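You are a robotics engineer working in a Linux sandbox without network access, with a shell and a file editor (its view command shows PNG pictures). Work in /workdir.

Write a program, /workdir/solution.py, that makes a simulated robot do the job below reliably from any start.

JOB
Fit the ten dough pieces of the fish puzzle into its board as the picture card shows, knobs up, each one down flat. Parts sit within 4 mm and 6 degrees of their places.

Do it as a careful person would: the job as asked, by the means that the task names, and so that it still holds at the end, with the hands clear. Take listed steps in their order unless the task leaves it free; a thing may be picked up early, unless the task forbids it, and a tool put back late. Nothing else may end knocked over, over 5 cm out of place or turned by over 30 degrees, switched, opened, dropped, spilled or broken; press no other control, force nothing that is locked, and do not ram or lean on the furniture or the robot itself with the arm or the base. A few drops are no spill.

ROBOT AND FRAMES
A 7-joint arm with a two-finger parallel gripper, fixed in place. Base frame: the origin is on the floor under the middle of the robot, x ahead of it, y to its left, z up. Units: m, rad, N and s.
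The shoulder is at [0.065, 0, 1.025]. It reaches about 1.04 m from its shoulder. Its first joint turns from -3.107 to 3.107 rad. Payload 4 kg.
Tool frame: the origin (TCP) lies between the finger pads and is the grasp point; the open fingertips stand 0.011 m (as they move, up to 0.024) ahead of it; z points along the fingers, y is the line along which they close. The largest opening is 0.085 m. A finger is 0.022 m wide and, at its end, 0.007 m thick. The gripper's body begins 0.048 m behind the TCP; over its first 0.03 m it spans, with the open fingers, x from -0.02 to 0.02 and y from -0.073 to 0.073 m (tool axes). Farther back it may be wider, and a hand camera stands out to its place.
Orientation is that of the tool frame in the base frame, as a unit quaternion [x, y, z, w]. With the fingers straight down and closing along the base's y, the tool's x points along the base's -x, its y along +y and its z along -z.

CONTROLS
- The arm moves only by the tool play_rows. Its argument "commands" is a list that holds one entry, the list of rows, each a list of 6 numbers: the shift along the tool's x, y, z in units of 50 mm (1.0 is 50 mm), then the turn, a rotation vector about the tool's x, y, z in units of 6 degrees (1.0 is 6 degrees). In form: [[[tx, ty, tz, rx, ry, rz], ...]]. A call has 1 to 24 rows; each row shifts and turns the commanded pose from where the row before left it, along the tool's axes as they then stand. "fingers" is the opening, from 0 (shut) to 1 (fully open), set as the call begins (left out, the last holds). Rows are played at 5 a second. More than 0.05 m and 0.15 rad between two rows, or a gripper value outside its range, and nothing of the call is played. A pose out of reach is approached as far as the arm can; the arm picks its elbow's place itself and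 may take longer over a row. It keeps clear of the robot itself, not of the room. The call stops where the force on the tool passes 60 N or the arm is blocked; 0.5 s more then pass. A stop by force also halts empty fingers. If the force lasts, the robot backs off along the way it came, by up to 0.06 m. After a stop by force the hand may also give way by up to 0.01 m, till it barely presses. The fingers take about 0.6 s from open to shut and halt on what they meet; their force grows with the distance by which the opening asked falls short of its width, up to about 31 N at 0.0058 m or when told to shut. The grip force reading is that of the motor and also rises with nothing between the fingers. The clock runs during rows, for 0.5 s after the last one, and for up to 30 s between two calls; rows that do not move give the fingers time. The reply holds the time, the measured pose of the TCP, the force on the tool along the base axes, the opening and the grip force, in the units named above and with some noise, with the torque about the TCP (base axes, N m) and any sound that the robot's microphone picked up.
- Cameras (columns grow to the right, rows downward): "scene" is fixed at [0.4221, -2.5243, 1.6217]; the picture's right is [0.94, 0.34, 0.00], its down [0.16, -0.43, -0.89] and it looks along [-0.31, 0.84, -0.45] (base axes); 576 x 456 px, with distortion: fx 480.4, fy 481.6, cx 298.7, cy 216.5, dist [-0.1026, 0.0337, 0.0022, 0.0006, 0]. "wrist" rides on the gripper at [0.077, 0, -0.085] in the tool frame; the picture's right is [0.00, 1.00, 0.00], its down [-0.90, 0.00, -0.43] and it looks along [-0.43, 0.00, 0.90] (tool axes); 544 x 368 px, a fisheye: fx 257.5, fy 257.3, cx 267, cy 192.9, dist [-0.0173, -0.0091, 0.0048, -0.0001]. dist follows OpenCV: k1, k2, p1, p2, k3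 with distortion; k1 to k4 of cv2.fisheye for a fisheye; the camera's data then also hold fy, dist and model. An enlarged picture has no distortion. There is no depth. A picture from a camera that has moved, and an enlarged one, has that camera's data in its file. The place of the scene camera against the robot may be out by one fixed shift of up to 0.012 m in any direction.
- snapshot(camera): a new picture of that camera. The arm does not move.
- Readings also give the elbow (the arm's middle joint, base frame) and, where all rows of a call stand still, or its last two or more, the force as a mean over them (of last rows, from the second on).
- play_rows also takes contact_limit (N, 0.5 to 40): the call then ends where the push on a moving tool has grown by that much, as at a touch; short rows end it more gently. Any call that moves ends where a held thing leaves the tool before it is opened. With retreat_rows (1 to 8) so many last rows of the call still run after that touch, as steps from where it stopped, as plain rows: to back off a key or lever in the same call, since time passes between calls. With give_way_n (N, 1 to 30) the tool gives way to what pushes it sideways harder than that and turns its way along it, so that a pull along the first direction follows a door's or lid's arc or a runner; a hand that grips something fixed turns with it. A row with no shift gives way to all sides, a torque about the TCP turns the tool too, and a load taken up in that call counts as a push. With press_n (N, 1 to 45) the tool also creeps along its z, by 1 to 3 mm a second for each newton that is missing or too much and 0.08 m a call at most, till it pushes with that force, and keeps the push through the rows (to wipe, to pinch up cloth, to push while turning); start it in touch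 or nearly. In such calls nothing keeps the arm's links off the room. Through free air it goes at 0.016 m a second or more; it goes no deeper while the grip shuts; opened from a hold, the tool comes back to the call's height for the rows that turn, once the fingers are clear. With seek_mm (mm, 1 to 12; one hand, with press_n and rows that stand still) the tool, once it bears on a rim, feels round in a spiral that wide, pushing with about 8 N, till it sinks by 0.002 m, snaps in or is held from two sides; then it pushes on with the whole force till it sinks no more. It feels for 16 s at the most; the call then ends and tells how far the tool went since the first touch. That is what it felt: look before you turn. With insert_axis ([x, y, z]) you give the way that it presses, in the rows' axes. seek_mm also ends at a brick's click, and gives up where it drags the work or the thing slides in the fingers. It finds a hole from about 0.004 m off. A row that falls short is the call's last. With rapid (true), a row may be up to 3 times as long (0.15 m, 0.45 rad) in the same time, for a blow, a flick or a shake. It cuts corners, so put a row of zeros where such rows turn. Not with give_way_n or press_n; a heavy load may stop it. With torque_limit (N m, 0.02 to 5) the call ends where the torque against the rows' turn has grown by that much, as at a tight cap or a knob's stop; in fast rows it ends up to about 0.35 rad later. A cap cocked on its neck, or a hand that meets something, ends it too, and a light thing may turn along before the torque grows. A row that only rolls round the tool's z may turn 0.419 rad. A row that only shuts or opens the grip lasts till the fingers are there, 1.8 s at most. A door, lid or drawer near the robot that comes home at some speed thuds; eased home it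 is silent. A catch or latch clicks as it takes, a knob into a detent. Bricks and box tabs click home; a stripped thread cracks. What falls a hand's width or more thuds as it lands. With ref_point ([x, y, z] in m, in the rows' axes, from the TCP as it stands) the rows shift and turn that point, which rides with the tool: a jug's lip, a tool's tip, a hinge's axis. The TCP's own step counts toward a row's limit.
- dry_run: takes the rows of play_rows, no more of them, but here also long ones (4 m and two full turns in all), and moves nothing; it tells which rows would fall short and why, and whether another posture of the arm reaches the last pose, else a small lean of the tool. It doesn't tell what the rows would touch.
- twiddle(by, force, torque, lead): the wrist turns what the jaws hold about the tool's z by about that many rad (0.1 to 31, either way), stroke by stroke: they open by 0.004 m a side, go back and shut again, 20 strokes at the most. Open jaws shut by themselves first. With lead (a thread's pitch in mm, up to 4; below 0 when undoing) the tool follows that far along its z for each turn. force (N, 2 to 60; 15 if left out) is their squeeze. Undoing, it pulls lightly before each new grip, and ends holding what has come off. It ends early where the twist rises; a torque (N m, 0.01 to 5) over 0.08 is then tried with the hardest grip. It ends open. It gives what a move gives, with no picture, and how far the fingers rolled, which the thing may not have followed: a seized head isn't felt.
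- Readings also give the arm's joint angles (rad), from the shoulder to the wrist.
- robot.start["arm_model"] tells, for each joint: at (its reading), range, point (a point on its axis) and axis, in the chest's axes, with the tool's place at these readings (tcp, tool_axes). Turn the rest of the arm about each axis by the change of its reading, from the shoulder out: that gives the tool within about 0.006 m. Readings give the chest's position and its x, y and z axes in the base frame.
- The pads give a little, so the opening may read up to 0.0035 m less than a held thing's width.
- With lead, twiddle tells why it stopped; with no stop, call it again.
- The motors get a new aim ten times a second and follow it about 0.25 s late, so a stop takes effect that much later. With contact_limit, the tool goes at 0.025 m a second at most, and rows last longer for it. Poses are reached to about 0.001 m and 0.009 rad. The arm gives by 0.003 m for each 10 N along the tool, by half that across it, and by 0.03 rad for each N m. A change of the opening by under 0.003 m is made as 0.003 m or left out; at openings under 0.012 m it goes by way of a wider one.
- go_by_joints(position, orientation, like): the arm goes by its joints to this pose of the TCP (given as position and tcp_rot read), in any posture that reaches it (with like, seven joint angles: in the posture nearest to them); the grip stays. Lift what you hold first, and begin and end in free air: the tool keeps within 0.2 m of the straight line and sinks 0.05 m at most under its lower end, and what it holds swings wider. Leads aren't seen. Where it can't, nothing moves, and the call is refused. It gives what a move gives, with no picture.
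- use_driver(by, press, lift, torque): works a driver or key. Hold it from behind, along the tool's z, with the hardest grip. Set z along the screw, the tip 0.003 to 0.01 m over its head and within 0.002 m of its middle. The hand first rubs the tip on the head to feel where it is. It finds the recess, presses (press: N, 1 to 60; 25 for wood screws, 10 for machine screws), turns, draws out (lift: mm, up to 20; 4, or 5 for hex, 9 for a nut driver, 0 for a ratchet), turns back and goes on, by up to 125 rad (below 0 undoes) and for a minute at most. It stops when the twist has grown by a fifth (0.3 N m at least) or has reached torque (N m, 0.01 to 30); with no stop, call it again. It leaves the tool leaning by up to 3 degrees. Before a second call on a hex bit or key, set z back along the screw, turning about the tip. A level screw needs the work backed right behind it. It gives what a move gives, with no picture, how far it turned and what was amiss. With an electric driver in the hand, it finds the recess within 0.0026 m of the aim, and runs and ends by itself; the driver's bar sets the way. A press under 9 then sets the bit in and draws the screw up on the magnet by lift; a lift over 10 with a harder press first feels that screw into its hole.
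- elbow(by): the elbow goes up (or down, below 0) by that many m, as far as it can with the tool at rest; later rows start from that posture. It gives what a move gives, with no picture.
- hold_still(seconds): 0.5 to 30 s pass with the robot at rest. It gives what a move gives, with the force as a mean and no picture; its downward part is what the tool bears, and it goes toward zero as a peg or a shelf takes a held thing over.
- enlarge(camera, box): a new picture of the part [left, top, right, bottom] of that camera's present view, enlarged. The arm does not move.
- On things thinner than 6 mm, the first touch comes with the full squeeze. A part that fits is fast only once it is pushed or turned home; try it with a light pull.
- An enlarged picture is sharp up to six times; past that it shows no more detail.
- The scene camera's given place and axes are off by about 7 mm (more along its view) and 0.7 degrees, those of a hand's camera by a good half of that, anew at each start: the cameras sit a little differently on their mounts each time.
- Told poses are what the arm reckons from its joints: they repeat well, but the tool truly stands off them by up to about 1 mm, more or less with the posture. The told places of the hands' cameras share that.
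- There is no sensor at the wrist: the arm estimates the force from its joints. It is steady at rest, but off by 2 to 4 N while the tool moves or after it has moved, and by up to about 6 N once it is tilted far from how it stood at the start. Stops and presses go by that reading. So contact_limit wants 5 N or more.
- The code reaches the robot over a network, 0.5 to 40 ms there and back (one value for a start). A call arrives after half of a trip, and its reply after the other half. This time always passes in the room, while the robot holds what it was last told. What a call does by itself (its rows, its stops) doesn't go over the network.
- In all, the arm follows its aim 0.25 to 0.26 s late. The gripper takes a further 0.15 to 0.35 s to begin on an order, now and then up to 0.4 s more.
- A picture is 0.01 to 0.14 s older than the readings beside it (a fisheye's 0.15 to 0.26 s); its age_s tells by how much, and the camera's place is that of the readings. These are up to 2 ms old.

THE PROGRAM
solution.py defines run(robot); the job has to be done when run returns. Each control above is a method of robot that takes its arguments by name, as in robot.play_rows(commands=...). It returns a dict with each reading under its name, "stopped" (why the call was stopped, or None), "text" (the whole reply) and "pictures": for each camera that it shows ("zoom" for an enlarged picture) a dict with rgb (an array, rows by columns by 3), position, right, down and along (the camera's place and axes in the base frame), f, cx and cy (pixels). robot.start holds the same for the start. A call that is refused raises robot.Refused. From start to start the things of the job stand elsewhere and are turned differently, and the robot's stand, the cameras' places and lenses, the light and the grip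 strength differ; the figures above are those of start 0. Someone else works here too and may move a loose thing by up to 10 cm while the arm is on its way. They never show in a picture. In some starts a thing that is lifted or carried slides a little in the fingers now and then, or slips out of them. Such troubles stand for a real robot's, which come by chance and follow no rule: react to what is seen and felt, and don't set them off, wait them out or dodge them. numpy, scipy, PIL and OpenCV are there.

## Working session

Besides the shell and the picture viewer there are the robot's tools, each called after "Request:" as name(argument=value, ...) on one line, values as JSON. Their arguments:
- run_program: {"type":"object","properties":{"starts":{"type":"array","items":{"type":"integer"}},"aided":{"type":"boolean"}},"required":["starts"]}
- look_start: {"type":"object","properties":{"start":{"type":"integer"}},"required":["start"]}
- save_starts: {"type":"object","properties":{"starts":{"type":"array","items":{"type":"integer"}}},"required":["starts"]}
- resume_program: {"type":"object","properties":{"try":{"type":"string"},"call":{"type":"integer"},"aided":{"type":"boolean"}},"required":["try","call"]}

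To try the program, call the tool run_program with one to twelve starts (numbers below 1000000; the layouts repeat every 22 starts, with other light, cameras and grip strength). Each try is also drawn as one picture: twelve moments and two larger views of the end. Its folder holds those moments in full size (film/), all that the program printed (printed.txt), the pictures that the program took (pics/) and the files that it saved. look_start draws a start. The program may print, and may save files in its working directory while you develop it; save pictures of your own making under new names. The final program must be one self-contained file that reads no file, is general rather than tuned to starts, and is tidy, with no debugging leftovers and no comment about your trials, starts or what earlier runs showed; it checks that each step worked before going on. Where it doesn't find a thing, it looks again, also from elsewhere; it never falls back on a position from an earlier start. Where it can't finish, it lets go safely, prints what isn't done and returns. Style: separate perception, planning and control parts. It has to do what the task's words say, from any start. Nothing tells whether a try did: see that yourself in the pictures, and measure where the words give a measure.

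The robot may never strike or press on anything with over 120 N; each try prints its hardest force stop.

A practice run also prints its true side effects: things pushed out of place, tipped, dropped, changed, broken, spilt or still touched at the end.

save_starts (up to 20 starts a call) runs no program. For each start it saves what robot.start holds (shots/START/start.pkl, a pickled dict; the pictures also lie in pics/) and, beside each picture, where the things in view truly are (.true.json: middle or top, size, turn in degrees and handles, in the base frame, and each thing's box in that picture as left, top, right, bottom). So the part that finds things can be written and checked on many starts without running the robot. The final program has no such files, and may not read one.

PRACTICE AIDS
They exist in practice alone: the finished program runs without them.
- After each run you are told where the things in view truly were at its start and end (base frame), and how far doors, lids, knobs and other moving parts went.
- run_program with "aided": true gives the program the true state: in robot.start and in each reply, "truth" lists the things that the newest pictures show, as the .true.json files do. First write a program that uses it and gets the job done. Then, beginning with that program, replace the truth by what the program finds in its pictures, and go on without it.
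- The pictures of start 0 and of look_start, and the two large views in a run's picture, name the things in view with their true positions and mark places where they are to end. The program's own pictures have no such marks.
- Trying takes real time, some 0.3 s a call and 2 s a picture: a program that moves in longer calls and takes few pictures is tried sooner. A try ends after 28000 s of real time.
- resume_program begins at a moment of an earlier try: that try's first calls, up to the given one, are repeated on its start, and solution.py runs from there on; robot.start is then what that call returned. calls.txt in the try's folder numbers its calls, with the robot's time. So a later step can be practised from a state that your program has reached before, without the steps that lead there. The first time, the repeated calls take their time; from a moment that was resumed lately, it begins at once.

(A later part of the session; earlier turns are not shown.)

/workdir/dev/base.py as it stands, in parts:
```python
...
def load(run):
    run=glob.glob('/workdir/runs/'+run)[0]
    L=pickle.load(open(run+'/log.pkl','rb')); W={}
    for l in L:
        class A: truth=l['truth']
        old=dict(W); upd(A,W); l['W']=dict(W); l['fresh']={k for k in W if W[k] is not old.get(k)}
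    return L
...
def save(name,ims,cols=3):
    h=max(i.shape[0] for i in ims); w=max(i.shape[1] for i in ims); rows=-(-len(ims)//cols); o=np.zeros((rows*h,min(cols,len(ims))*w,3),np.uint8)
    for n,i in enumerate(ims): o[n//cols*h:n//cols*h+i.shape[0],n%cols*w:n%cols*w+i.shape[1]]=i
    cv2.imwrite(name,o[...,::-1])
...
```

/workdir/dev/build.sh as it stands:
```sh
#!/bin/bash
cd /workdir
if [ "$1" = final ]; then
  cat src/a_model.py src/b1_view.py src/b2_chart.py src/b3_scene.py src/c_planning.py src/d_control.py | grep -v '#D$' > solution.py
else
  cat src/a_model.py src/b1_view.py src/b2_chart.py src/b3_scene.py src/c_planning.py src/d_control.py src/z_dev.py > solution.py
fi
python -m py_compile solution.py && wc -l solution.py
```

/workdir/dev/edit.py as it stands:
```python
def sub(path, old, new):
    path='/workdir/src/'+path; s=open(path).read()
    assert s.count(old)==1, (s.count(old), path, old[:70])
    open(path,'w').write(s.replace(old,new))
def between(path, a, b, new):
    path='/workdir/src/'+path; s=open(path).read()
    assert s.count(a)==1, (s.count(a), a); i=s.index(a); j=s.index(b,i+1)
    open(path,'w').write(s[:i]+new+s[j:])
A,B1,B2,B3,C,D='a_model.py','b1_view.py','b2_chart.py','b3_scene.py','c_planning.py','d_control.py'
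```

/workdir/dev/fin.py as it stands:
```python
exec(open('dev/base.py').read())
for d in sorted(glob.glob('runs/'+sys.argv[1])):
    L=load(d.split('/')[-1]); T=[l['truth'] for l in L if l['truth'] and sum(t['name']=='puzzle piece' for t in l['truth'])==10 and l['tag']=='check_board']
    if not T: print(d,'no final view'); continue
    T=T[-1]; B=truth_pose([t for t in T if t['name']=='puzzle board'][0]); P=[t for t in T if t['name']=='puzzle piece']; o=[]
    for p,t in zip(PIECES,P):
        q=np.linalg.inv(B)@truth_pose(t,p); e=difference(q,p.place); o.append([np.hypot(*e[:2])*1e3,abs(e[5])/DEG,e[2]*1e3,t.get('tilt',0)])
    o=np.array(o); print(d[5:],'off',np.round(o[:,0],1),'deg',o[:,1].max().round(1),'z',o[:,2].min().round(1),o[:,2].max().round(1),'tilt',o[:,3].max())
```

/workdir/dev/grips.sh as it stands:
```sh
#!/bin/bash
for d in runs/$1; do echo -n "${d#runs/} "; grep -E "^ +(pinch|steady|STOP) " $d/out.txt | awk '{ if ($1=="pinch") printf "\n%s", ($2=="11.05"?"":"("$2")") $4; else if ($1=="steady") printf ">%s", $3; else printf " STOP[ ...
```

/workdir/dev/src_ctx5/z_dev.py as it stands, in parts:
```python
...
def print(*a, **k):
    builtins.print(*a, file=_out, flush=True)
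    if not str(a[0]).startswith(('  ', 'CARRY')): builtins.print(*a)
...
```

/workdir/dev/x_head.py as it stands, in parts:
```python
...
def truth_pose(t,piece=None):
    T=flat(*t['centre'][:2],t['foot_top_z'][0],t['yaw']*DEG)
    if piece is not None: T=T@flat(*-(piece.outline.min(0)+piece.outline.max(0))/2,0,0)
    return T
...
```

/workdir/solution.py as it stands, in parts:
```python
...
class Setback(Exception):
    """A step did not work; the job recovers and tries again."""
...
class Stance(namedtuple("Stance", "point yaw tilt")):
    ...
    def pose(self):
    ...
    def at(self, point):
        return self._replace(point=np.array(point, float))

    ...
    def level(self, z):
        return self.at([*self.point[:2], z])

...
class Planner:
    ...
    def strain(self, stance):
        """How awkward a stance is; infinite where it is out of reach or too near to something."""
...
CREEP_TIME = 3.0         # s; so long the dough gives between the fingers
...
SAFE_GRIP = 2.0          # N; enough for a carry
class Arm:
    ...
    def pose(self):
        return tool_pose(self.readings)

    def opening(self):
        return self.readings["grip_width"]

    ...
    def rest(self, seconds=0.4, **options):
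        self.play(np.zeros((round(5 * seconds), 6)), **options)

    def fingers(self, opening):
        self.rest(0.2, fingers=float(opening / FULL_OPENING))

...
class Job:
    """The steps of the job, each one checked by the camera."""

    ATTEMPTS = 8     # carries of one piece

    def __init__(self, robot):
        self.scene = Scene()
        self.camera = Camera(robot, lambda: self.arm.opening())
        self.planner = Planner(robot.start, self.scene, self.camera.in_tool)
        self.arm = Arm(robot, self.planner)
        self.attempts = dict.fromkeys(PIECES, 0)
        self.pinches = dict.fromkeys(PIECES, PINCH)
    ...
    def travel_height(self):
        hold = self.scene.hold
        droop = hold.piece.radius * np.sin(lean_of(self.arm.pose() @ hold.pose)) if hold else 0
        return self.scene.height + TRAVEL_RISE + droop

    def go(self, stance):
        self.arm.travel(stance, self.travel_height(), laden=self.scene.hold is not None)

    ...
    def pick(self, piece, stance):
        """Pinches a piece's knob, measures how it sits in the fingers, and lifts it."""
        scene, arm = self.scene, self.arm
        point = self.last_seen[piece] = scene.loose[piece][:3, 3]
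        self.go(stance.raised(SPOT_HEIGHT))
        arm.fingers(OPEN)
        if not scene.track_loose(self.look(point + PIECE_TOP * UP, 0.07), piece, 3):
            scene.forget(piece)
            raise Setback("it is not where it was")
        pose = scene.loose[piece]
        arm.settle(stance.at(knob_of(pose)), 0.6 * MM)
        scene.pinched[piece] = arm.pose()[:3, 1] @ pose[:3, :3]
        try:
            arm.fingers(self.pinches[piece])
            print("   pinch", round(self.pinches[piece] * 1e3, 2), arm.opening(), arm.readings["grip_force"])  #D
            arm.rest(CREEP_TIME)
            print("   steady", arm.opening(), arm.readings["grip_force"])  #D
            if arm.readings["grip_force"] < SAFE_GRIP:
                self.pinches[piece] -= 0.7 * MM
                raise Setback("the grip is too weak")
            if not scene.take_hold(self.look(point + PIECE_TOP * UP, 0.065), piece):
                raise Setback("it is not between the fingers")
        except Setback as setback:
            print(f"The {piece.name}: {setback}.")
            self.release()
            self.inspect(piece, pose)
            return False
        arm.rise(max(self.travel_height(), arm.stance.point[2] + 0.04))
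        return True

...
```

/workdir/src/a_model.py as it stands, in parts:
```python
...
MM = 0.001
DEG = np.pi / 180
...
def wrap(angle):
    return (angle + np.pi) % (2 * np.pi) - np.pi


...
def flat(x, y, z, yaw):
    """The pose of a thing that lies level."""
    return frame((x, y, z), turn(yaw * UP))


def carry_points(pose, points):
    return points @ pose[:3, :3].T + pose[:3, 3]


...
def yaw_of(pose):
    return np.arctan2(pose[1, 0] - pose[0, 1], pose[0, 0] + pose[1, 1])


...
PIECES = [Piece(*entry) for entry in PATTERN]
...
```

Request:
run_program(starts=[7,8,9,10,11,12], aided=true)

```text
start 7: the program ran to its end; ended at 813 s after 767 calls; force stops 0; side effects: none; picture: runs/040_start7/film.png
truly, at the start (base frame, m): puzzle board middle [0.517, 0.386, 0.738], turned -45.0 degrees; puzzle piece middle [0.773, 0.268, 0.747], turned 106.0 degrees; puzzle piece middle [0.407, 0.206, 0.747], turned -114.0 degrees; puzzle piece middle [0.558, 0.067, 0.747], turned 64.0 degrees; puzzle piece middle [0.466, 0.628, 0.747], turned 42.0 degrees; puzzle piece middle [0.663, 0.134, 0.747], turned 6.0 degrees; puzzle piece middle [0.288, 0.542, 0.747], turned -48.0 degrees; puzzle piece middle [0.237, 0.459, 0.747], turned 35.0 degrees; puzzle piece middle [0.477, 0.102, 0.747], turned 34.0 degrees; puzzle piece middle [0.347, 0.646, 0.747], turned -86.0 degrees
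truly, at the end (base frame, m): puzzle board middle [0.517, 0.386, 0.738], turned -45.0 degrees; puzzle piece middle [0.451, 0.452, 0.755], turned -43.0 degrees; puzzle piece middle [0.507, 0.437, 0.755], turned -45.0 degrees; puzzle piece middle [0.469, 0.399, 0.755], turned -46.0 degrees; puzzle piece middle [0.541, 0.401, 0.755], turned -45.0 degrees; puzzle piece middle [0.503, 0.363, 0.755], turned -45.0 degrees; puzzle piece middle [0.553, 0.352, 0.755], turned -46.0 degrees; puzzle piece middle [0.605, 0.334, 0.755], turned -44.0 degrees; puzzle piece middle [0.565, 0.297, 0.755], turned -44.0 degrees; puzzle piece middle [0.578, 0.427, 0.755], turned -44.0 degrees; puzzle piece middle [0.474, 0.331, 0.755], turned -45.0 degrees; picture card middle [0.744, 0.537, 0.858], turned -44.0 degrees
truly, parts that move: top drawer slides from 0 (shut) to 475 (open) mm: 0 at the start, 0 to 0 on the way, 0 at the end; mini oven door turns from 0 (shut) to 88 (open) degrees: -0 at the start, -0 to -0 on the way, -0 at the end; second drawer slides from 0 (shut) to 475 (open) mm: 0 at the start, 0 to 0 on the way, 0 at the end
The orange upper middle: the arm stopped in row 5: the held thing left the tool; the commanded pose is now the measured one.
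The pink lower middle: the arm stopped in row 7: the held thing left the tool; the commanded pose is now the measured one.
The blue top fin: the arm stopped in row 5: the held thing left the tool; the commanded pose is now the measured one.
The blue top fin: it has slid in the fingers.
The blue top fin: the arm stopped in row 10: the held thing left the tool; the commanded pose is now the measured one.
The blue top fin: the grip is too weak.
The blue lower front: the arm stopped in row 9: the held thing left the tool; the commanded pose is now the measured one.
The blue lower front: the grip is too weak.
The blue lower front: the grip is too weak.
The blue top fin: the grip is too weak.
The blue top fin: the grip is too weak.
The blue top fin: it is not where it was.
The orange lower tail: the arm stopped in row 5: the held thing left the tool; the commanded pose is now the measured one.
The orange lower tail: it has slid in the fingers.
All ten pieces are down flat in their places.
calls 767 pics 144 real 332 attempts [1, 1, 4, 2, 2, 1, 1, 3, 8, 1]
worst offset [1.54 2.46]

start 8: the program ran to its end; ended at 491 s after 477 calls; force stops 0; side effects: none; picture: runs/040_start8/film.png
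truly, at the start (base frame, m): puzzle board middle [0.504, 0.394, 0.738], turned -48.0 degrees; puzzle piece middle [0.769, 0.308, 0.747], turned -122.0 degrees; puzzle piece middle [0.347, 0.291, 0.747], turned -165.0 degrees; puzzle piece middle [0.665, 0.04, 0.747], turned 44.0 degrees; puzzle piece middle [0.434, 0.704, 0.747], turned 154.0 degrees; puzzle piece middle [0.408, 0.183, 0.747], turned 102.0 degrees; puzzle piece middle [0.224, 0.508, 0.747], turned -62.0 degrees; puzzle piece middle [0.492, 0.119, 0.747], turned 171.0 degrees; puzzle piece middle [0.239, 0.349, 0.747], turned -14.0 degrees; puzzle piece middle [0.692, 0.226, 0.747], turned 180.0 degrees; puzzle piece middle [0.347, 0.556, 0.747], turned -110.0 degrees
truly, at the end (base frame, m): puzzle board middle [0.504, 0.394, 0.738], turned -48.0 degrees; puzzle piece middle [0.441, 0.465, 0.755], turned -48.0 degrees; puzzle piece middle [0.497, 0.447, 0.755], turned -48.0 degrees; puzzle piece middle [0.457, 0.411, 0.755], turned -48.0 degrees; puzzle piece middle [0.528, 0.408, 0.755], turned -47.0 degrees; puzzle piece middle [0.49, 0.373, 0.755], turned -47.0 degrees; puzzle piece middle [0.538, 0.358, 0.755], turned -48.0 degrees; puzzle piece middle [0.59, 0.338, 0.755], turned -48.0 degrees; puzzle piece middle [0.547, 0.304, 0.755], turned -48.0 degrees; puzzle piece middle [0.567, 0.432, 0.755], turned -48.0 degrees; puzzle piece middle [0.458, 0.342, 0.755], turned -47.0 degrees; picture card middle [0.773, 0.54, 0.858], turned -45.0 degrees
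truly, parts that move: mini oven door turns from 0 (shut) to 88 (open) degrees: -0 at the start, -0 to -0 on the way, -0 at the end
All ten pieces are down flat in their places.
calls 477 pics 102 real 211 attempts [1, 1, 1, 1, 1, 1, 1, 1, 1, 1]
worst offset [2.01 1.06]

start 9: the program ran to its end; ended at 522 s after 521 calls; force stops 0; side effects: none; picture: runs/040_start9/film.png
truly, at the start (base frame, m): puzzle board middle [0.407, 0.435, 0.738], turned -41.0 degrees; puzzle piece middle [0.655, 0.313, 0.747], turned -98.0 degrees; puzzle piece middle [0.145, 0.509, 0.747], turned -28.0 degrees; puzzle piece middle [0.467, 0.196, 0.747], turned -68.0 degrees; puzzle piece middle [0.299, 0.722, 0.747], turned -36.0 degrees; puzzle piece middle [0.34, 0.235, 0.747], turned -147.0 degrees; puzzle piece middle [0.093, 0.63, 0.747], turned 110.0 degrees; puzzle piece middle [0.48, 0.073, 0.747], turned 112.0 degrees; puzzle piece middle [0.135, 0.384, 0.747], turned -103.0 degrees; puzzle piece middle [0.559, 0.142, 0.747], turned 32.0 degrees; puzzle piece middle [0.087, 0.453, 0.747], turned 44.0 degrees
truly, at the end (base frame, m): puzzle board middle [0.407, 0.435, 0.738], turned -41.0 degrees; puzzle piece middle [0.336, 0.498, 0.755], turned -41.0 degrees; puzzle piece middle [0.394, 0.486, 0.755], turned -41.0 degrees; puzzle piece middle [0.357, 0.445, 0.755], turned -41.0 degrees; puzzle piece middle [0.431, 0.453, 0.755], turned -40.0 degrees; puzzle piece middle [0.396, 0.414, 0.755], turned -40.0 degrees; puzzle piece middle [0.447, 0.405, 0.755], turned -40.0 degrees; puzzle piece middle [0.5, 0.391, 0.755], turned -41.0 degrees; puzzle piece middle [0.462, 0.352, 0.755], turned -41.0 degrees; puzzle piece middle [0.464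, 0.482, 0.755], turned -40.0 degrees; puzzle piece middle [0.368, 0.379, 0.755], turned -41.0 degrees; picture card middle [0.595, 0.619, 0.858], turned -40.0 degrees
The orange lower tail: it has slid in the fingers.
All ten pieces are down flat in their places.
calls 521 pics 109 real 229 attempts [1, 1, 1, 1, 1, 1, 1, 2, 1, 1]
worst offset [1.78 1.14]

start 10: the program ran to its end; ended at 505 s after 481 calls; force stops 0; side effects: none; picture: runs/040_start10/film.png
truly, at the start (base frame, m): puzzle board middle [0.558, 0.403, 0.738], turned -46.0 degrees; puzzle piece middle [0.862, 0.28, 0.747], turned -71.0 degrees; puzzle piece middle [0.318, 0.487, 0.747], turned 147.0 degrees; puzzle piece middle [0.545, 0.142, 0.747], turned 26.0 degrees; puzzle piece middle [0.35, 0.685, 0.747], turned 69.0 degrees; puzzle piece middle [0.441, 0.239, 0.747], turned -15.0 degrees; puzzle piece middle [0.292, 0.313, 0.747], turned -71.0 degrees; puzzle piece middle [0.721, 0.245, 0.747], turned 56.0 degrees; puzzle piece middle [0.238, 0.56, 0.747], turned 171.0 degrees; puzzle piece middle [0.643, 0.107, 0.747], turned -107.0 degrees; puzzle piece middle [0.393, 0.59, 0.747], turned -26.0 degrees
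truly, at the end (base frame, m): puzzle board middle [0.558, 0.403, 0.738], turned -46.0 degrees; puzzle piece middle [0.493, 0.47, 0.755], turned -46.0 degrees; puzzle piece middle [0.551, 0.454, 0.755], turned -47.0 degrees; puzzle piece middle [0.51, 0.416, 0.755], turned -46.0 degrees; puzzle piece middle [0.584, 0.417, 0.755], turned -46.0 degrees; puzzle piece middle [0.545, 0.38, 0.755], turned -46.0 degrees; puzzle piece middle [0.594, 0.367, 0.755], turned -46.0 degrees; puzzle piece middle [0.646, 0.348, 0.755], turned -46.0 degrees; puzzle piece middle [0.604, 0.313, 0.755], turned -46.0 degrees; puzzle piece middle [0.62, 0.442, 0.755], turned -46.0 degrees; puzzle piece middle [0.515, 0.35, 0.755], turned -46.0 degrees; picture card middle [0.661, 0.643, 0.858], turned -40.0 degrees
All ten pieces are down flat in their places.
calls 481 pics 98 real 212 attempts [1, 1, 1, 1, 1, 1, 1, 1, 1, 1]
worst offset [2.38 1.02]

start 11: the program ran to its end; ended at 488 s after 492 calls; force stops 0; side effects: none; picture: runs/040_start11/film.png
truly, at the start (base frame, m): puzzle board middle [0.561, 0.472, 0.738], turned -40.0 degrees; puzzle piece middle [0.682, 0.207, 0.747], turned 29.0 degrees; puzzle piece middle [0.299, 0.539, 0.747], turned -21.0 degrees; puzzle piece middle [0.566, 0.182, 0.747], turned 17.0 degrees; puzzle piece middle [0.428, 0.662, 0.747], turned -73.0 degrees; puzzle piece middle [0.445, 0.305, 0.747], turned -9.0 degrees; puzzle piece middle [0.183, 0.555, 0.747], turned 154.0 degrees; puzzle piece middle [0.831, 0.321, 0.747], turned -136.0 degrees; puzzle piece middle [0.339, 0.383, 0.747], turned -38.0 degrees; puzzle piece middle [0.623, 0.084, 0.747], turned 158.0 degrees; puzzle piece middle [0.234,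 0.472, 0.747], turned 7.0 degrees
truly, at the end (base frame, m): puzzle board middle [0.561, 0.472, 0.738], turned -40.0 degrees; puzzle piece middle [0.49, 0.533, 0.755], turned -40.0 degrees; puzzle piece middle [0.547, 0.522, 0.755], turned -41.0 degrees; puzzle piece middle [0.512, 0.48, 0.755], turned -41.0 degrees; puzzle piece middle [0.585, 0.488, 0.755], turned -41.0 degrees; puzzle piece middle [0.549, 0.448, 0.755], turned -40.0 degrees; puzzle piece middle [0.6, 0.44, 0.755], turned -41.0 degrees; puzzle piece middle [0.653, 0.427, 0.755], turned -41.0 degrees; puzzle piece middle [0.616, 0.387, 0.755], turned -40.0 degrees; puzzle piece middle [0.618, 0.518, 0.755], turned -41.0 degrees; puzzle piece middle [0.522, 0.415, 0.755], turned -40.0 degrees; picture card middle [0.745, 0.658, 0.858], turned -50.0 degrees
The yellow head: it is not where it was.
All ten pieces are down flat in their places.
calls 492 pics 102 real 213 attempts [2, 1, 1, 1, 1, 1, 1, 1, 1, 1]
worst offset [1.24 1.31]

start 12: the program ran to its end; ended at 574 s after 546 calls; force stops 0; side effects: none; picture: runs/040_start12/film.png
truly, at the start (base frame, m): puzzle board middle [0.627, 0.392, 0.738], turned -44.0 degrees; puzzle piece middle [0.864, 0.272, 0.747], turned -149.0 degrees; puzzle piece middle [0.444, 0.261, 0.747], turned 114.0 degrees; puzzle piece middle [0.676, 0.067, 0.747], turned 102.0 degrees; puzzle piece middle [0.446, 0.607, 0.747], turned 106.0 degrees; puzzle piece middle [0.542, 0.208, 0.747], turned -107.0 degrees; puzzle piece middle [0.321, 0.541, 0.747], turned 40.0 degrees; puzzle piece middle [0.759, 0.224, 0.747], turned -174.0 degrees; puzzle piece middle [0.417, 0.487, 0.747], turned -102.0 degrees; puzzle piece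 middle [0.836, 0.143, 0.747], turned 67.0 degrees; puzzle piece middle [0.217, 0.514, 0.747], turned 94.0 degrees
truly, at the end (base frame, m): puzzle board middle [0.627, 0.392, 0.738], turned -44.0 degrees; puzzle piece middle [0.561, 0.458, 0.755], turned -45.0 degrees; puzzle piece middle [0.617, 0.443, 0.755], turned -44.0 degrees; puzzle piece middle [0.578, 0.403, 0.755], turned -44.0 degrees; puzzle piece middle [0.651, 0.406, 0.755], turned -44.0 degrees; puzzle piece middle [0.614, 0.369, 0.755], turned -44.0 degrees; puzzle piece middle [0.663, 0.358, 0.755], turned -44.0 degrees; puzzle piece middle [0.715, 0.341, 0.755], turned -44.0 degrees; puzzle piece middle [0.676, 0.303, 0.755], turned -44.0 degrees; puzzle piece middle [0.686, 0.434, 0.755], turned -44.0 degrees; puzzle piece middle [0.584, 0.337, 0.755], turned -44.0 degrees; picture card middle [0.811, 0.584, 0.858], turned -31.0 degrees
truly, parts that move: top drawer slides from 0 (shut) to 475 (open) mm: 0 at the start, 0 to 0 on the way, 0 at the end; mini oven door turns from 0 (shut) to 88 (open) degrees: -0 at the start, -0 to -0 on the way, -0 at the end
The orange upper middle: it is not where it was.
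The red belly fin: the grip is too weak.
All ten pieces are down flat in their places.
calls 546 pics 99 real 244 attempts [1, 1, 1, 2, 1, 1, 1, 1, 2, 2]
worst offset [1.35 0.79]
```

```bash
cd /workdir; python dev/fin.py '040*'; dev/grips.sh '040*' | cut -c1-420; grep -E "ROUTE|UNFOLD" runs/040*/out.txt
```

```text
040_start10 off [1.3 1.5 0.6 1.1 0.6 1.4 2.6 1.  1.9 1.2] deg 1.0 z 0.2 0.2 tilt 0.0
040_start11 off [0.4 0.7 0.5 1.2 1.3 1.5 3.  0.7 0.9 0.7] deg 1.0 z 0.2 0.2 tilt 0.0
040_start12 off [0.8 0.4 1.1 1.4 0.7 1.5 3.3 0.5 0.8 1.4] deg 1.0 z 0.2 0.2 tilt 0.0
040_start7 off [1.  1.  0.3 0.8 1.3 0.8 2.2 1.5 1.  1.8] deg 2.0 z -0.8 0.2 tilt 2.0
040_start8 off [1.  1.1 1.8 1.6 0.9 0.9 1.3 2.5 0.8 1.1] deg 1.0 z 0.2 0.2 tilt 0.0
040_start9 off [1.  0.3 1.3 1.5 2.4 1.6 0.8 4.  1.3 0.3] deg 1.0 z 0.2 0.2 tilt 0.0
040_start10 |4.5>3.6|5.0>3.2|8.6>4.6|6.8>5.1|7.1>3.8|4.9>3.8|5.1>4.2|6.3>4.2|6.0>4.5|7.0>4.4
040_start11 |5.9>3.5|4.3>3.2|5.9>3.2|4.3>3.2|5.3>3.0|4.9>3.0|5.5>3.2|4.7>2.6|6.1>3.4|4.9>3.3
040_start12 |3.5>2.6|3.4>2.0|5.9>2.6|3.8>2.4|4.7>2.2|4.3>2.7|3.2>2.3|4.9>2.5|3.8>1.8|(10.35)4.2>3.5|4.3>2.1|3.5>2.2
040_start7 |6.2>3.2|5.4>4.1|6.0>3.7 STOP[10.5 0.0]|5.8>4.2|4.2 STOP[12.9 2.3]|3.4>2.1|4.8>3.2|5.8>3.7 STOP[10.9 0.0]|5.0>3.4|4.7 STOP[20.7 0.0]|0.0>0.0|4.2 STOP[11.2 0.1]|0.0>0.3|(10.35)0.8>1.1|(9.65)3.4>2.0|(10.35)1.7>0.6|(9.65)1.1>0.3|(8.95)5.1>2.5|5.1>3.6 STOP[11.2 0.1]|4.0>2.9|5.7>3.2|6.3>4.0|6.1>3.8
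040_start8 |6.6>4.1|5.9>2.6|4.5>3.7|5.1>3.5|5.2>3.4|7.6>4.1|6.5>4.0|7.5>3.5|5.7>3.8|6.2>4.1
040_start9 |6.8>3.7|4.6>3.7|4.3>3.0|4.7>2.2|4.6>2.5|3.6>2.6|4.4>2.8|4.3>2.8|5.2>2.2|3.5>2.4|4.9>2.8
```

```bash
cd /workdir && cat > dev/t15.py <<'E'
exec(open('dev/base.py').read())
B={i:[] for i in range(10)}
for d in sorted(glob.glob('runs/037*')+glob.glob('runs/040*')):
    L=load(d.split('/')[-1]); done=set()
    for a,b in zip(L,L[1:]):
        if a['tag']=='pick' and b['tag']=='pick' and a['grip']>0.02 and b['grip']<0.02:
            lo=b['scene']['loose']; i=min(lo,key=lambda k:np.linalg.norm(lo[k][:2,3]-b['tool'][:2,3]))
            if i in done: continue
            done.add(i); P=lo[i]; t=min([t for t in a['truth'] if t['name']=='puzzle piece'],key=lambda t:np.linalg.norm(np.array(t['centre'][:2])-P[:2,3]))
            B[i].append(np.r_[carry_points(np.linalg.inv(P),np.array(t['centre']))[:2],wrap(t['yaw']*DEG-yaw_of(P))/DEG*MM])
C=[]
for i,p in enumerate(PIECES):
    a=np.array(B[i])*1e3; C.append(np.median(a,0)[:2]*MM); print(p.name,len(a),np.median(a,0),a.std(0),(p.outline.min(0)+p.outline.max(0))/2*1e3)
np.save('dev/centres.npy',np.array(C))
E
python dev/t15.py
python - <<'E'
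s=open('/workdir/dev/fin.py').read()
s=s.replace("for p,t in zip(PIECES,P):","for p,t,c in zip(PIECES,P,np.load('dev/centres.npy')):").replace("truth_pose(t,p);","truth_pose(t)@flat(*-c,0,0);")
s=s.replace("'tilt',o[:,3].max())","'tilt',o[:,3].max(),o[:,3].argmax())")
open('/workdir/dev/fin.py','w').write(s)
E
python dev/fin.py '037*'; python dev/fin.py '040*'
```

```text
yellow head 10 [-4.8   0.37  0.17] [0.55 0.71 0.44] [-4.74  0.38]
red upper front 10 [-0.39  0.09  0.11] [0.65 0.44 0.34] [-0.58  0.27]
blue lower front 10 [-1.49 -0.15 -0.31] [0.71 0.59 0.58] [-1.66 -0.  ]
orange upper middle 10 [-0.33 -1.82  0.01] [0.81 0.63 0.21] [ 0.01 -1.95]
pink lower middle 10 [2.21 1.58 0.13] [0.38 0.66 0.28] [2.22 1.65]
green rear 10 [ 0.48  0.34 -0.1 ] [0.61 0.8  0.5 ] [0.5  0.66]
purple upper tail 10 [-0.94  4.38 -0.18] [0.62 0.69 0.33] [-0.14  5.99]
orange lower tail 10 [-1.34 -5.61 -0.15] [0.45 0.83 0.35] [-1.15 -7.56]
blue top fin 10 [-1.11  0.72 -0.21] [0.62 0.72 0.2 ] [-1.86  1.21]
red belly fin 10 [-2.34 -0.72  0.28] [0.63 0.89 0.54] [-3.25 -0.17]
037_start3 off [1.8 1.4 1.9 1.4 0.1 1.3 1.  0.8 0.2 1.6] deg 1.0 z 0.2 0.2 tilt 0.0 0
037_start4 off [1.  0.6 0.8 0.6 0.5 0.4 0.5 1.3 1.1 0.5] deg 1.0 z 0.2 0.2 tilt 0.0 0
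037_start5 off [1.4 1.8 1.3 1.3 1.4 1.1 0.7 0.8 1.2 0.6] deg 1.0 z 0.2 0.2 tilt 0.0 0
037_start6 off [0.8 1.  2.7 2.2 1.3 1.7 1.5 2.6 1.1 0.7] deg 1.0 z 0.2 0.2 tilt 0.0 0
040_start10 off [1.4 1.4 0.4 1.3 0.6 1.2 1.9 0.9 1.1 0.9] deg 1.0 z 0.2 0.2 tilt 0.0 0
040_start11 off [0.4 0.5 0.3 1.5 1.3 1.2 1.4 1.3 0.4 1.3] deg 1.0 z 0.2 0.2 tilt 0.0 0
040_start12 off [0.9 0.2 1.  1.7 0.6 1.2 1.5 1.5 0.7 1.1] deg 1.0 z 0.2 0.2 tilt 0.0 0
040_start7 off [1.  0.9 0.5 0.7 1.2 0.5 0.5 0.5 0.7 0.8] deg 2.0 z -0.8 0.2 tilt 2.0 8
040_start8 off [1.  1.3 2.  1.4 0.9 0.7 0.5 1.1 0.8 0.4] deg 1.0 z 0.2 0.2 tilt 0.0 0
040_start9 off [0.9 0.5 1.5 1.3 2.5 2.  1.8 2.1 2.2 1.1] deg 1.0 z 0.2 0.2 tilt 0.0 0
```

```bash
cd /workdir && awk '/^CARRY/{on=($3=="top")} on' runs/040_start7/out.txt | grep -v -E "^ +(travel|board|neighbour|settle|cal )" | cut -c1-165 | sed 's/  */ /g' | head -120
```

```text
CARRY blue top fin 0.8 16 False t 268.4
 pic 58 pick call 267 t 277.2
 loose [-0.33 0.32 -0. -0. -0. 0.02 0. ] 0.92 76+0
 pinch 11.05 0.0122 5.8
 steady 0.0119 3.7
 pic 59 pick call 272 t 283.7
 pinched [ 0.15 -0.71 -0. -0.01 -0. -0.55 0.96] 0.95 53+0
 STOP 0.0109 0.0 [1.0, 1.1, -1.1] [0.4789, 0.0996, 0.8315]
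The blue top fin: the arm stopped in row 5: the held thing left the tool; the commanded pose is now the measured one.
 pic 60 spot call 280 t 291.1
 pic 61 spot call 281 t 291.1
 accept [('blue top fin', 25, 1.0, 1.0), ('blue top fin', 25, 1.0, 1.0), ('blue top fin', 25, 1.0, 1.0)]
CARRY blue top fin 0.8 16 False t 291.1
 pic 62 pick call 286 t 296.4
 loose [-0.19 -0.17 0. -0. 0. -0.02 -0. ] 1.00 86+0
 pinch 11.05 0.0122 5.0
 steady 0.0119 3.4
 pic 63 pick call 291 t 303.0
 pinched [-0.18 -0.63 -0.01 -0.02 0. -0.03 -0.25] 0.95 56+0
 pic 64 align call 296 t 310.1
 held [-0.19 -0.13 -0. -0. 0. 0.1 -0.7 ] 0.43 26+0
 slid [ 0.17 0.03 -0.87 -0.57 2.26 3.69 0.21] 0.92 54+0
 align [ 0.89 1.11 33.01 1.74 -1.45 3.35] seat [-0.07 -0.14 0.16] slide 1.1 2.5
 pic 65 align call 305 t 316.9
 held [ 0.11 0.32 0. 0. -0. -0.02 0.57] 0.28 17+0
 slid [-0.03 0.03 -3.29 0.2 -8.42 -0.69 -1.43] 0.89 55+0
 align [-3.33 -1.81 -2.19 -4.26 7.18 -0.39] seat [-0.07 -0.15 0.13] slide 3.8 2.8
 pic 66 align call 314 t 324.4
 held [ 0.02 0.12 0. 0. -0. -0.07 -0.77] 0.11 7+0
 slid [ 0.76 0.06 -1.06 0.56 -7.69 0.29 -0.16] 0.97 60+0
 align [-3.52 -3.65 -2.67 -4.56 6.07 0.18] seat [-0.07 -0.15 0.13] slide 5.1 2.5
The blue top fin: it has slid in the fingers.
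 pic 67 lay_down call 320 t 333.1
 held [-0.33 -0.05 -0. -0. 0. -0.03 0.6 ] 0.97 60+0
 pic 68 inspect call 331 t 343.3
 confirm blue top fin [-0.24 -0.4 -0. -0. -0. -0.08 0.36] 1.00 124+0 [-0.01 0.2 -1.2 -0.66 -0.13 0.11 -0.76] 1.00 124+40
CARRY blue top fin 0.8 8 False t 343.3
 pic 69 pick call 337 t 349.6
 loose [-0.25 -0.09 0. 0. 0. 0.35 -0. ] 0.97 111+0
 pinch 11.05 0.0133 4.7
 STOP 0.0207 0.0 [-0.4, -1.6, -0.8] [0.4935, 0.1564, 0.7734]
The blue top fin: the arm stopped in row 10: the held thing left the tool; the commanded pose is now the measured one.
 pic 70 inspect call 348 t 361.1
 confirm blue top fin [ 0.19 -0.72 -0. -0. -0. 0.79 23.65] 1.00 124+0 [-0.13 1.15 2.31 -3.18 -0.97 0.44 1.66] 1.00 124+34
CARRY blue top fin 0.9 8 False t 361.1
 pic 71 pick call 354 t 366.5
 loose [-0.39 -0.73 -0. -0. -0. 0.39 0. ] 0.80 94+0
 pinch 11.05 0.0116 0.0
 steady 0.0116 0.0
The blue top fin: the grip is too weak.
 pic 72 inspect call 365 t 379.3
 confirm blue top fin [ 1.1 -1.05 0. -0. -0. -0.41 -0.03] 1.00 124+0 [-0.2 1.06 2.4 -2.9 -1.02 0.3 1.17] 1.00 124+40
CARRY blue top fin 0.9 8 False t 488.4
 pic 87 pick call 479 t 510.4
 loose [-0.4 -0.62 -0. -0. 0. 0.23 0. ] 0.77 89+0
 pinch 10.35 0.0105 1.7
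 steady 0.0105 0.6
The blue top fin: the grip is too weak.
 pic 88 inspect call 490 t 523.9
 confirm blue top fin [ 0.7 -0.74 0. -0. -0. -0.52 -0.38] 1.00 124+0 [-0.18 1.13 2.34 -3.18 -0.91 0.23 1.1 ] 1.00 124+33
CARRY blue top fin 0.9 8 False t 523.9
 pic 89 pick call 496 t 529.1
 loose [-0.32 -0.56 -0. -0. 0. 0.14 0. ] 0.74 86+0
 pinch 9.65 0.0109 1.1
 steady 0.0105 0.3
The blue top fin: the grip is too weak.
 pic 90 inspect call 507 t 542.0
 confirm blue top fin [ 0.7 -0.74 0. -0. -0. -0.58 -0.06] 1.00 124+0 [-0.18 1.18 2.48 -3.23 -1.03 0.36 1.3 ] 1.00 124+32
 pic 91 examine call 512 t 545.6
 accept [('blue top fin', 11, 0.99, 0.99), ('blue top fin', 11, 0.96, 0.96), ('blue top fin', 11, 0.95, 0.95)]
CARRY blue top fin 0.9 8 False t 545.6
 pic 92 pick call 517 t 550.8
 loose [-0.39 -0.64 -0. -0. 0. 0.11 0. ] 0.66 77+0
The blue top fin: it is not where it was.
 pic 93 spot call 525 t 557.5
 pic 94 spot call 526 t 557.5
 accept [('blue top fin', 11, 0.94, 0.94), ('blue top fin', 11, 0.89, 0.89), ('blue top fin', 11, 0.85, 0.85)]
CARRY blue top fin 0.9 8 False t 557.5
 pic 95 pick call 531 t 562.2
 loose [-0.21 -0.36 -0. -0. -0. 0.11 0. ] 0.76 87+0
 pinch 8.95 0.0099 5.1
 steady 0.0095 2.5
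 pic 96 pick call 536 t 568.7
 pinched [-0.45 -1.57 -0. -0.02 0.02 1.56 -3.74] 0.90 60+0
 pic 97 align call 541 t 575.6
 held [-0.18 0.57 -0. 0. 0. -0.59 0.97] 0.74 49+0
 slid [ 1.96 0.01 -1.99 0.94 3.15 -2.66 0.21] 0.91 61+0
 align [-0.59 0.85 32.3 3.1 -1.3 -1.27] seat [-0.06 -0.23 0.17] slide 3.1 2.0
 pic 98 align call 544 t 577.5
 held [-0.04 -0.18 0. -0. 0. 0.13 -1.77] 0.92 61+0
 align [-0.08 0.41 -0.36 0.04 -1.05 0.15] seat [-0.08 -0.27 0.2 ] slide 3.6 2.2
 pic 99 seat call 555 t 585.9
 held [ 0.13 0.09 0. 0. -0. 0.07 0.27] 0.82 50+0
 half down 0.00018381836046226058 2.5 [-0.6, -2.0, -1.4]
 floor [ 0.01 0.08 -0.16 0.05 -1.05 0.22] [-0.13 -0.21 0.42] [-3.05 -1.45 17.78]
 pic 100 inspect call 570 t 598.6
 confirm blue top fin [-0.18 0.2 0. -0. 0. 1.01 0.19] 0.85 105+0 [ 0.27 1.15 3.06 -3.08 -0.13 0.24 1.27] 1.00 124+32
 pic 101 examine call 574 t 601.0
 pic 102 examine call 579 t 606.5
 accept [('blue top fin', -43, 0.88, 0.97), ('blue top fin', -43, 0.88, 0.97), ('blue top fin', -43, 0.88, 0.97)]
```

```bash
cd /workdir && cat > /tmp/ed.py <<'E'
exec(open('/workdir/dev/edit.py').read())
sub(D,"ATTEMPTS = 8 ","ATTEMPTS = 12")
between(D,"        scene.pinched[piece] = arm.pose()",'            if not scene.take_hold','''        scene.pinched[piece] = arm.pose()[:3, 1] @ pose[:3, :3]
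        width = min(np.linalg.norm(scene.shapes[piece][:3, :3] @ scene.pinched[piece]) + 0.03, 1)
        try:
            arm.fingers(width * self.pinches[piece])
            print("   pinch", round(width * self.pinches[piece] * 1e3, 2), arm.opening(), arm.readings["grip_force"])  #D
            arm.rest(CREEP_TIME)
            print("   steady", arm.opening(), arm.readings["grip_force"])  #D
            if arm.readings["grip_force"] < SAFE_GRIP:
                self.pinches[piece] -= (1.5 - arm.readings["grip_force"] / SAFE_GRIP) * MM
                raise Setback("the grip is too weak")
''')
E
python /tmp/ed.py; cat > dev/drop.py <<'E'

_seat = Job.seat; _rng = None; _drops = []
def seat(self, stance):
    global _rng
    if _rng is None: _rng = np.random.default_rng(int(abs(self.scene.board[0, 3]) * 1e5))
    if len(self.scene.seated) in (2, 5, 7, 9) and len(self.scene.seated) not in _drops:
        _drops.append(len(self.scene.seated)); c = self.scene.board[:3, 3]
        for _ in range(50):
            s = stance.at(carry_points(self.scene.board, np.r_[_rng.uniform(-1, 1, 2) * (0.14, 0.11), 0])).level(self.travel_height())
            s = s._replace(yaw=s.yaw + _rng.uniform(-0.6, 0.6))
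            if self.planner.strain(s) < 4: break
        self.go(s); self.arm.fingers(17 * MM); self.arm.rest(1)
        raise Setback("FORCED DROP")
    _seat(self, stance)
Job.seat = seat
E
dev/build.sh; cat dev/drop.py >> solution.py
```

```text
1769 solution.py
```

Request:
run_program(starts=[13,14,15,16], aided=true)

```text
start 13: the program ran to its end; ended at 1992 s after 1718 calls; force stops 0; side effects: none; picture: runs/041_start13/film.png
truly, at the start (base frame, m): puzzle board middle [0.589, 0.47, 0.738], turned -43.0 degrees; puzzle piece middle [0.852, 0.279, 0.747], turned 132.0 degrees; puzzle piece middle [0.38, 0.405, 0.747], turned 163.0 degrees; puzzle piece middle [0.666, 0.132, 0.747], turned -113.0 degrees; puzzle piece middle [0.456, 0.729, 0.747], turned 34.0 degrees; puzzle piece middle [0.501, 0.223, 0.747], turned 132.0 degrees; puzzle piece middle [0.375, 0.627, 0.747], turned 48.0 degrees; puzzle piece middle [0.691, 0.28, 0.747], turned 115.0 degrees; puzzle piece middle [0.266, 0.473, 0.747], turned -94.0 degrees; puzzle piece middle [0.756, 0.208, 0.747], turned -29.0 degrees; puzzle piece middle [0.338, 0.536, 0.747], turned -178.0 degrees
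truly, at the end (base frame, m): puzzle board middle [0.589, 0.47, 0.738], turned -43.0 degrees; puzzle piece middle [0.521, 0.535, 0.755], turned -43.0 degrees; puzzle piece middle [0.578, 0.521, 0.755], turned -43.0 degrees; puzzle piece middle [0.541, 0.481, 0.755], turned -43.0 degrees; puzzle piece middle [0.564, 0.434, 0.75], turned 16.0 degrees; puzzle piece middle [0.442, 0.352, 0.747], turned -45.0 degrees; puzzle piece middle [0.527, 0.266, 0.747], turned -27.0 degrees; puzzle piece middle [0.679, 0.421, 0.755], turned -43.0 degrees; puzzle piece middle [0.64, 0.384, 0.755], turned -43.0 degrees; puzzle piece middle [0.648, 0.514, 0.755], turned -43.0 degrees; puzzle piece middle [0.543, 0.411, 0.755], turned -49.0 degrees; picture card middle [0.846, 0.594, 0.858], turned -46.0 degrees
he pink lower middle: it has slid in the fingers.
The pink lower middle: the arm stopped in row 8: the held thing left the tool; the commanded pose is now the measured one.
The pink lower middle: it is not where it was.
The pink lower middle: the arm stopped in row 5: the held thing left the tool; the commanded pose is now the measured one.
The pink lower middle: the arm stopped in row 13: the held thing left the tool; the commanded pose is now the measured one.
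The pink lower middle: the arm stopped in row 5: the held thing left the tool; the commanded pose is now the measured one.
The pink lower middle: the arm the held thing left the tool; the commanded pose is now the measured one.
The pink lower middle: it is not between the fingers.
The pink lower middle: the arm the held thing left the tool; the commanded pose is now the measured one.
The pink lower middle: the arm the held thing left the tool; the commanded pose is now the measured one.
The green rear: the arm the held thing left the tool; the commanded pose is now the measured one.
The green rear: the arm the held thing left the tool; the commanded pose is now the measured one.
The green rear: the arm stopped in row 6: the held thing left the tool; the commanded pose is now the measured one.
The green rear: it has slid in the fingers.
The green rear: the arm the held thing left the tool; the commanded pose is now the measured one.
The green rear: it has slid in the fingers.
The green rear: the arm the held thing left the tool; the commanded pose is now the measured one.
The green rear: the arm the held thing left the tool; the commanded pose is now the measured one.
The green rear: the arm the held thing left the tool; the commanded pose is now the measured one.
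The green rear: the arm stopped in row 5: the held thing left the tool; the commanded pose is now the measured one.
The green rear: it has slid in the fingers.
The purple upper tail: it is not where it was.
The purple upper tail: the arm stopped in row 6: the held thing left the tool; the commanded pose is now the measured one.
The red belly fin: it is not between the fingers.
The red belly fin: the grip is too weak.
The red belly fin: it is not between the fingers.
The red belly fin: it is not between the fingers.
The red belly fin: it is not between the fingers.
Not in place: orange upper middle, pink lower middle, green rear, red belly fin.
calls 1718 pics 312 real 941 attempts [2, 1, 1, 5, 12, 12, 4, 1, 1, 12]
worst offset [1.12 1.03]

start 14: the program ran to its end; ended at 825 s after 760 calls; force stops 0; side effects: none; picture: runs/041_start14/film.png
truly, at the start (base frame, m): puzzle board middle [0.426, 0.437, 0.738], turned -44.0 degrees; puzzle piece middle [0.613, 0.317, 0.747], turned -58.0 degrees; puzzle piece middle [0.186, 0.349, 0.747], turned -162.0 degrees; puzzle piece middle [0.419, 0.145, 0.747], turned -110.0 degrees; puzzle piece middle [0.317, 0.67, 0.747], turned -71.0 degrees; puzzle piece middle [0.314, 0.27, 0.747], turned 62.0 degrees; puzzle piece middle [0.143, 0.492, 0.747], turned -107.0 degrees; puzzle piece middle [0.645, 0.196, 0.747], turned -91.0 degrees; puzzle piece middle [0.06, 0.436, 0.747], turned 87.0 degrees; puzzle piece middle [0.543, 0.133, 0.747], turned 125.0 degrees; puzzle piece middle [0.158, 0.649, 0.747], turned 32.0 degrees; picture card middle [0.647, 0.556, 0.858], turned -43.0 degrees
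truly, at the end (base frame, m): puzzle board middle [0.426, 0.437, 0.738], turned -44.0 degrees; puzzle piece middle [0.36, 0.502, 0.755], turned -45.0 degrees; puzzle piece middle [0.417, 0.488, 0.755], turned -44.0 degrees; puzzle piece middle [0.379, 0.448, 0.755], turned -44.0 degrees; puzzle piece middle [0.452, 0.453, 0.755], turned -43.0 degrees; puzzle piece middle [0.415, 0.414, 0.755], turned -44.0 degrees; puzzle piece middle [0.464, 0.403, 0.755], turned -44.0 degrees; puzzle piece middle [0.516, 0.387, 0.755], turned -45.0 degrees; puzzle piece middle [0.476, 0.35, 0.755], turned -44.0 degrees; puzzle piece middle [0.487, 0.479, 0.755], turned -44.0 degrees; puzzle piece middle [0.384, 0.382, 0.755], turned -44.0 degrees; picture card middle [0.647, 0.556, 0.858], turned -43.0 degrees
The purple upper tail: FORCED DROP.
The green rear: the grip is too weak.
The green rear: FORCED DROP.
The green rear: the robot refused a move (it found no way there; nothing moved).
While recovering, the robot refused a move (it found no way there; nothing moved).
While recovering, the robot refused a move (it found no way there; nothing moved).
The blue lower front: FORCED DROP.
The pink lower middle: FORCED DROP.
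All ten pieces are down flat in their places.
calls 757 pics 145 real 399 attempts [1, 1, 3, 1, 3, 4, 3, 1, 1, 1]
worst offset [2.02 1.01]

start 15: the program ran to its end; ended at 787 s after 754 calls; force stops 0; side effects: none; picture: runs/041_start15/film.png
truly, at the start (base frame, m): puzzle board middle [0.547, 0.476, 0.738], turned -48.0 degrees; puzzle piece middle [0.752, 0.319, 0.747], turned -126.0 degrees; puzzle piece middle [0.358, 0.381, 0.747], turned 99.0 degrees; puzzle piece middle [0.467, 0.241, 0.747], turned 141.0 degrees; puzzle piece middle [0.336, 0.611, 0.747], turned 92.0 degrees; puzzle piece middle [0.618, 0.216, 0.747], turned -18.0 degrees; puzzle piece middle [0.149, 0.459, 0.747], turned 40.0 degrees; puzzle piece middle [0.737, 0.187, 0.747], turned -15.0 degrees; puzzle piece middle [0.257, 0.532, 0.747], turned 23.0 degrees; puzzle piece middle [0.611, 0.081, 0.747], turned 17.0 degrees; puzzle piece middle [0.185, 0.656, 0.747], turned -78.0 degrees
truly, at the end (base frame, m): puzzle board middle [0.547, 0.476, 0.738], turned -48.0 degrees; puzzle piece middle [0.485, 0.547, 0.755], turned -48.0 degrees; puzzle piece middle [0.54, 0.528, 0.755], turned -47.0 degrees; puzzle piece middle [0.5, 0.491, 0.755], turned -48.0 degrees; puzzle piece middle [0.571, 0.488, 0.755], turned -48.0 degrees; puzzle piece middle [0.532, 0.453, 0.755], turned -48.0 degrees; puzzle piece middle [0.58, 0.439, 0.755], turned -48.0 degrees; puzzle piece middle [0.631, 0.419, 0.755], turned -49.0 degrees; puzzle piece middle [0.589, 0.383, 0.755], turned -48.0 degrees; puzzle piece middle [0.609, 0.512, 0.755], turned -48.0 degrees; puzzle piece middle [0.501, 0.423, 0.755], turned -48.0 degrees; picture card middle [0.668,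 0.69, 0.858], turned -46.0 degrees
truly, parts that move: top drawer slides from 0 (shut) to 475 (open) mm: 0 at the start, 0 to 0 on the way, 0 at the end; mini oven door turns from 0 (shut) to 88 (open) degrees: -0 at the start, -0 to -0 on the way, -0 at the end
The yellow head: it is not where it was.
The orange upper middle: the arm stopped in row 9: the held thing left the tool; the commanded pose is now the measured one.
The blue lower front: it has slid in the fingers.
The green rear: FORCED DROP.
The red belly fin: FORCED DROP.
The blue top fin: FORCED DROP.
All ten pieces are down flat in their places.
calls 754 pics 145 real 390 attempts [2, 1, 2, 2, 1, 3, 1, 1, 3, 3]
worst offset [1.99 0.77]

start 16: the program ran to its end; ended at 1160 s after 1046 calls; force stops 0; side effects: none; picture: runs/041_start16/film.png
truly, at the start (base frame, m): puzzle board middle [0.477, 0.336, 0.738], turned -45.0 degrees; puzzle piece middle [0.658, 0.16, 0.747], turned 162.0 degrees; puzzle piece middle [0.314, 0.149, 0.747], turned 138.0 degrees; puzzle piece middle [0.562, 0.08, 0.747], turned -21.0 degrees; puzzle piece middle [0.292, 0.258, 0.747], turned 93.0 degrees; puzzle piece middle [0.441, 0.099, 0.747], turned 69.0 degrees; puzzle piece middle [0.272, 0.493, 0.747], turned -102.0 degrees; puzzle piece middle [0.738, 0.304, 0.747], turned -90.0 degrees; puzzle piece middle [0.192, 0.327, 0.747], turned 31.0 degrees; puzzle piece middle [0.542, -0.022, 0.747], turned -60.0 degrees; puzzle piece middle [0.105, 0.427, 0.747], turned -54.0 degrees
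truly, at the end (base frame, m): puzzle board middle [0.477, 0.336, 0.738], turned -45.0 degrees; puzzle piece middle [0.412, 0.404, 0.755], turned -45.0 degrees; puzzle piece middle [0.466, 0.386, 0.755], turned -46.0 degrees; puzzle piece middle [0.429, 0.348, 0.755], turned -45.0 degrees; puzzle piece middle [0.5, 0.35, 0.755], turned -45.0 degrees; puzzle piece middle [0.463, 0.312, 0.755], turned -45.0 degrees; puzzle piece middle [0.513, 0.302, 0.755], turned -46.0 degrees; puzzle piece middle [0.566, 0.283, 0.755], turned -45.0 degrees; puzzle piece middle [0.524, 0.247, 0.755], turned -45.0 degrees; puzzle piece middle [0.537, 0.376, 0.755], turned -45.0 degrees; puzzle piece middle [0.434, 0.281, 0.755], turned -45.0 degrees; picture card middle [0.618, 0.568, 0.858], turned -47.0 degrees
The green rear: FORCED DROP.
The blue lower front: the arm stopped in row 4: the held thing left the tool; the commanded pose is now the measured one.
The red belly fin: it has slid in the fingers.
The green rear: FORCED DROP.
The pink lower middle: the arm stopped in row 22: the held thing left the tool; the commanded pose is now the measured one.
The pink lower middle: the arm stopped in row 4: the held thing left the tool; the commanded pose is now the measured one.
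The green rear: it is not where it was.
The green rear: FORCED DROP.
The green rear: the arm stopped in row 1: the held thing left the tool; the commanded pose is now the measured one.
The green rear: the arm stopped in row 3: the held thing left the tool; the commanded pose is now the measured one.
The red upper front: FORCED DROP.
The red upper front: the arm stopped in row 10: the held thing left the tool; the commanded pose is now the measured one.
All ten pieces are down flat in their places.
calls 1046 pics 180 real 539 attempts [1, 4, 2, 1, 4, 10, 1, 1, 1, 2]
worst offset [2.52 2.02]
```

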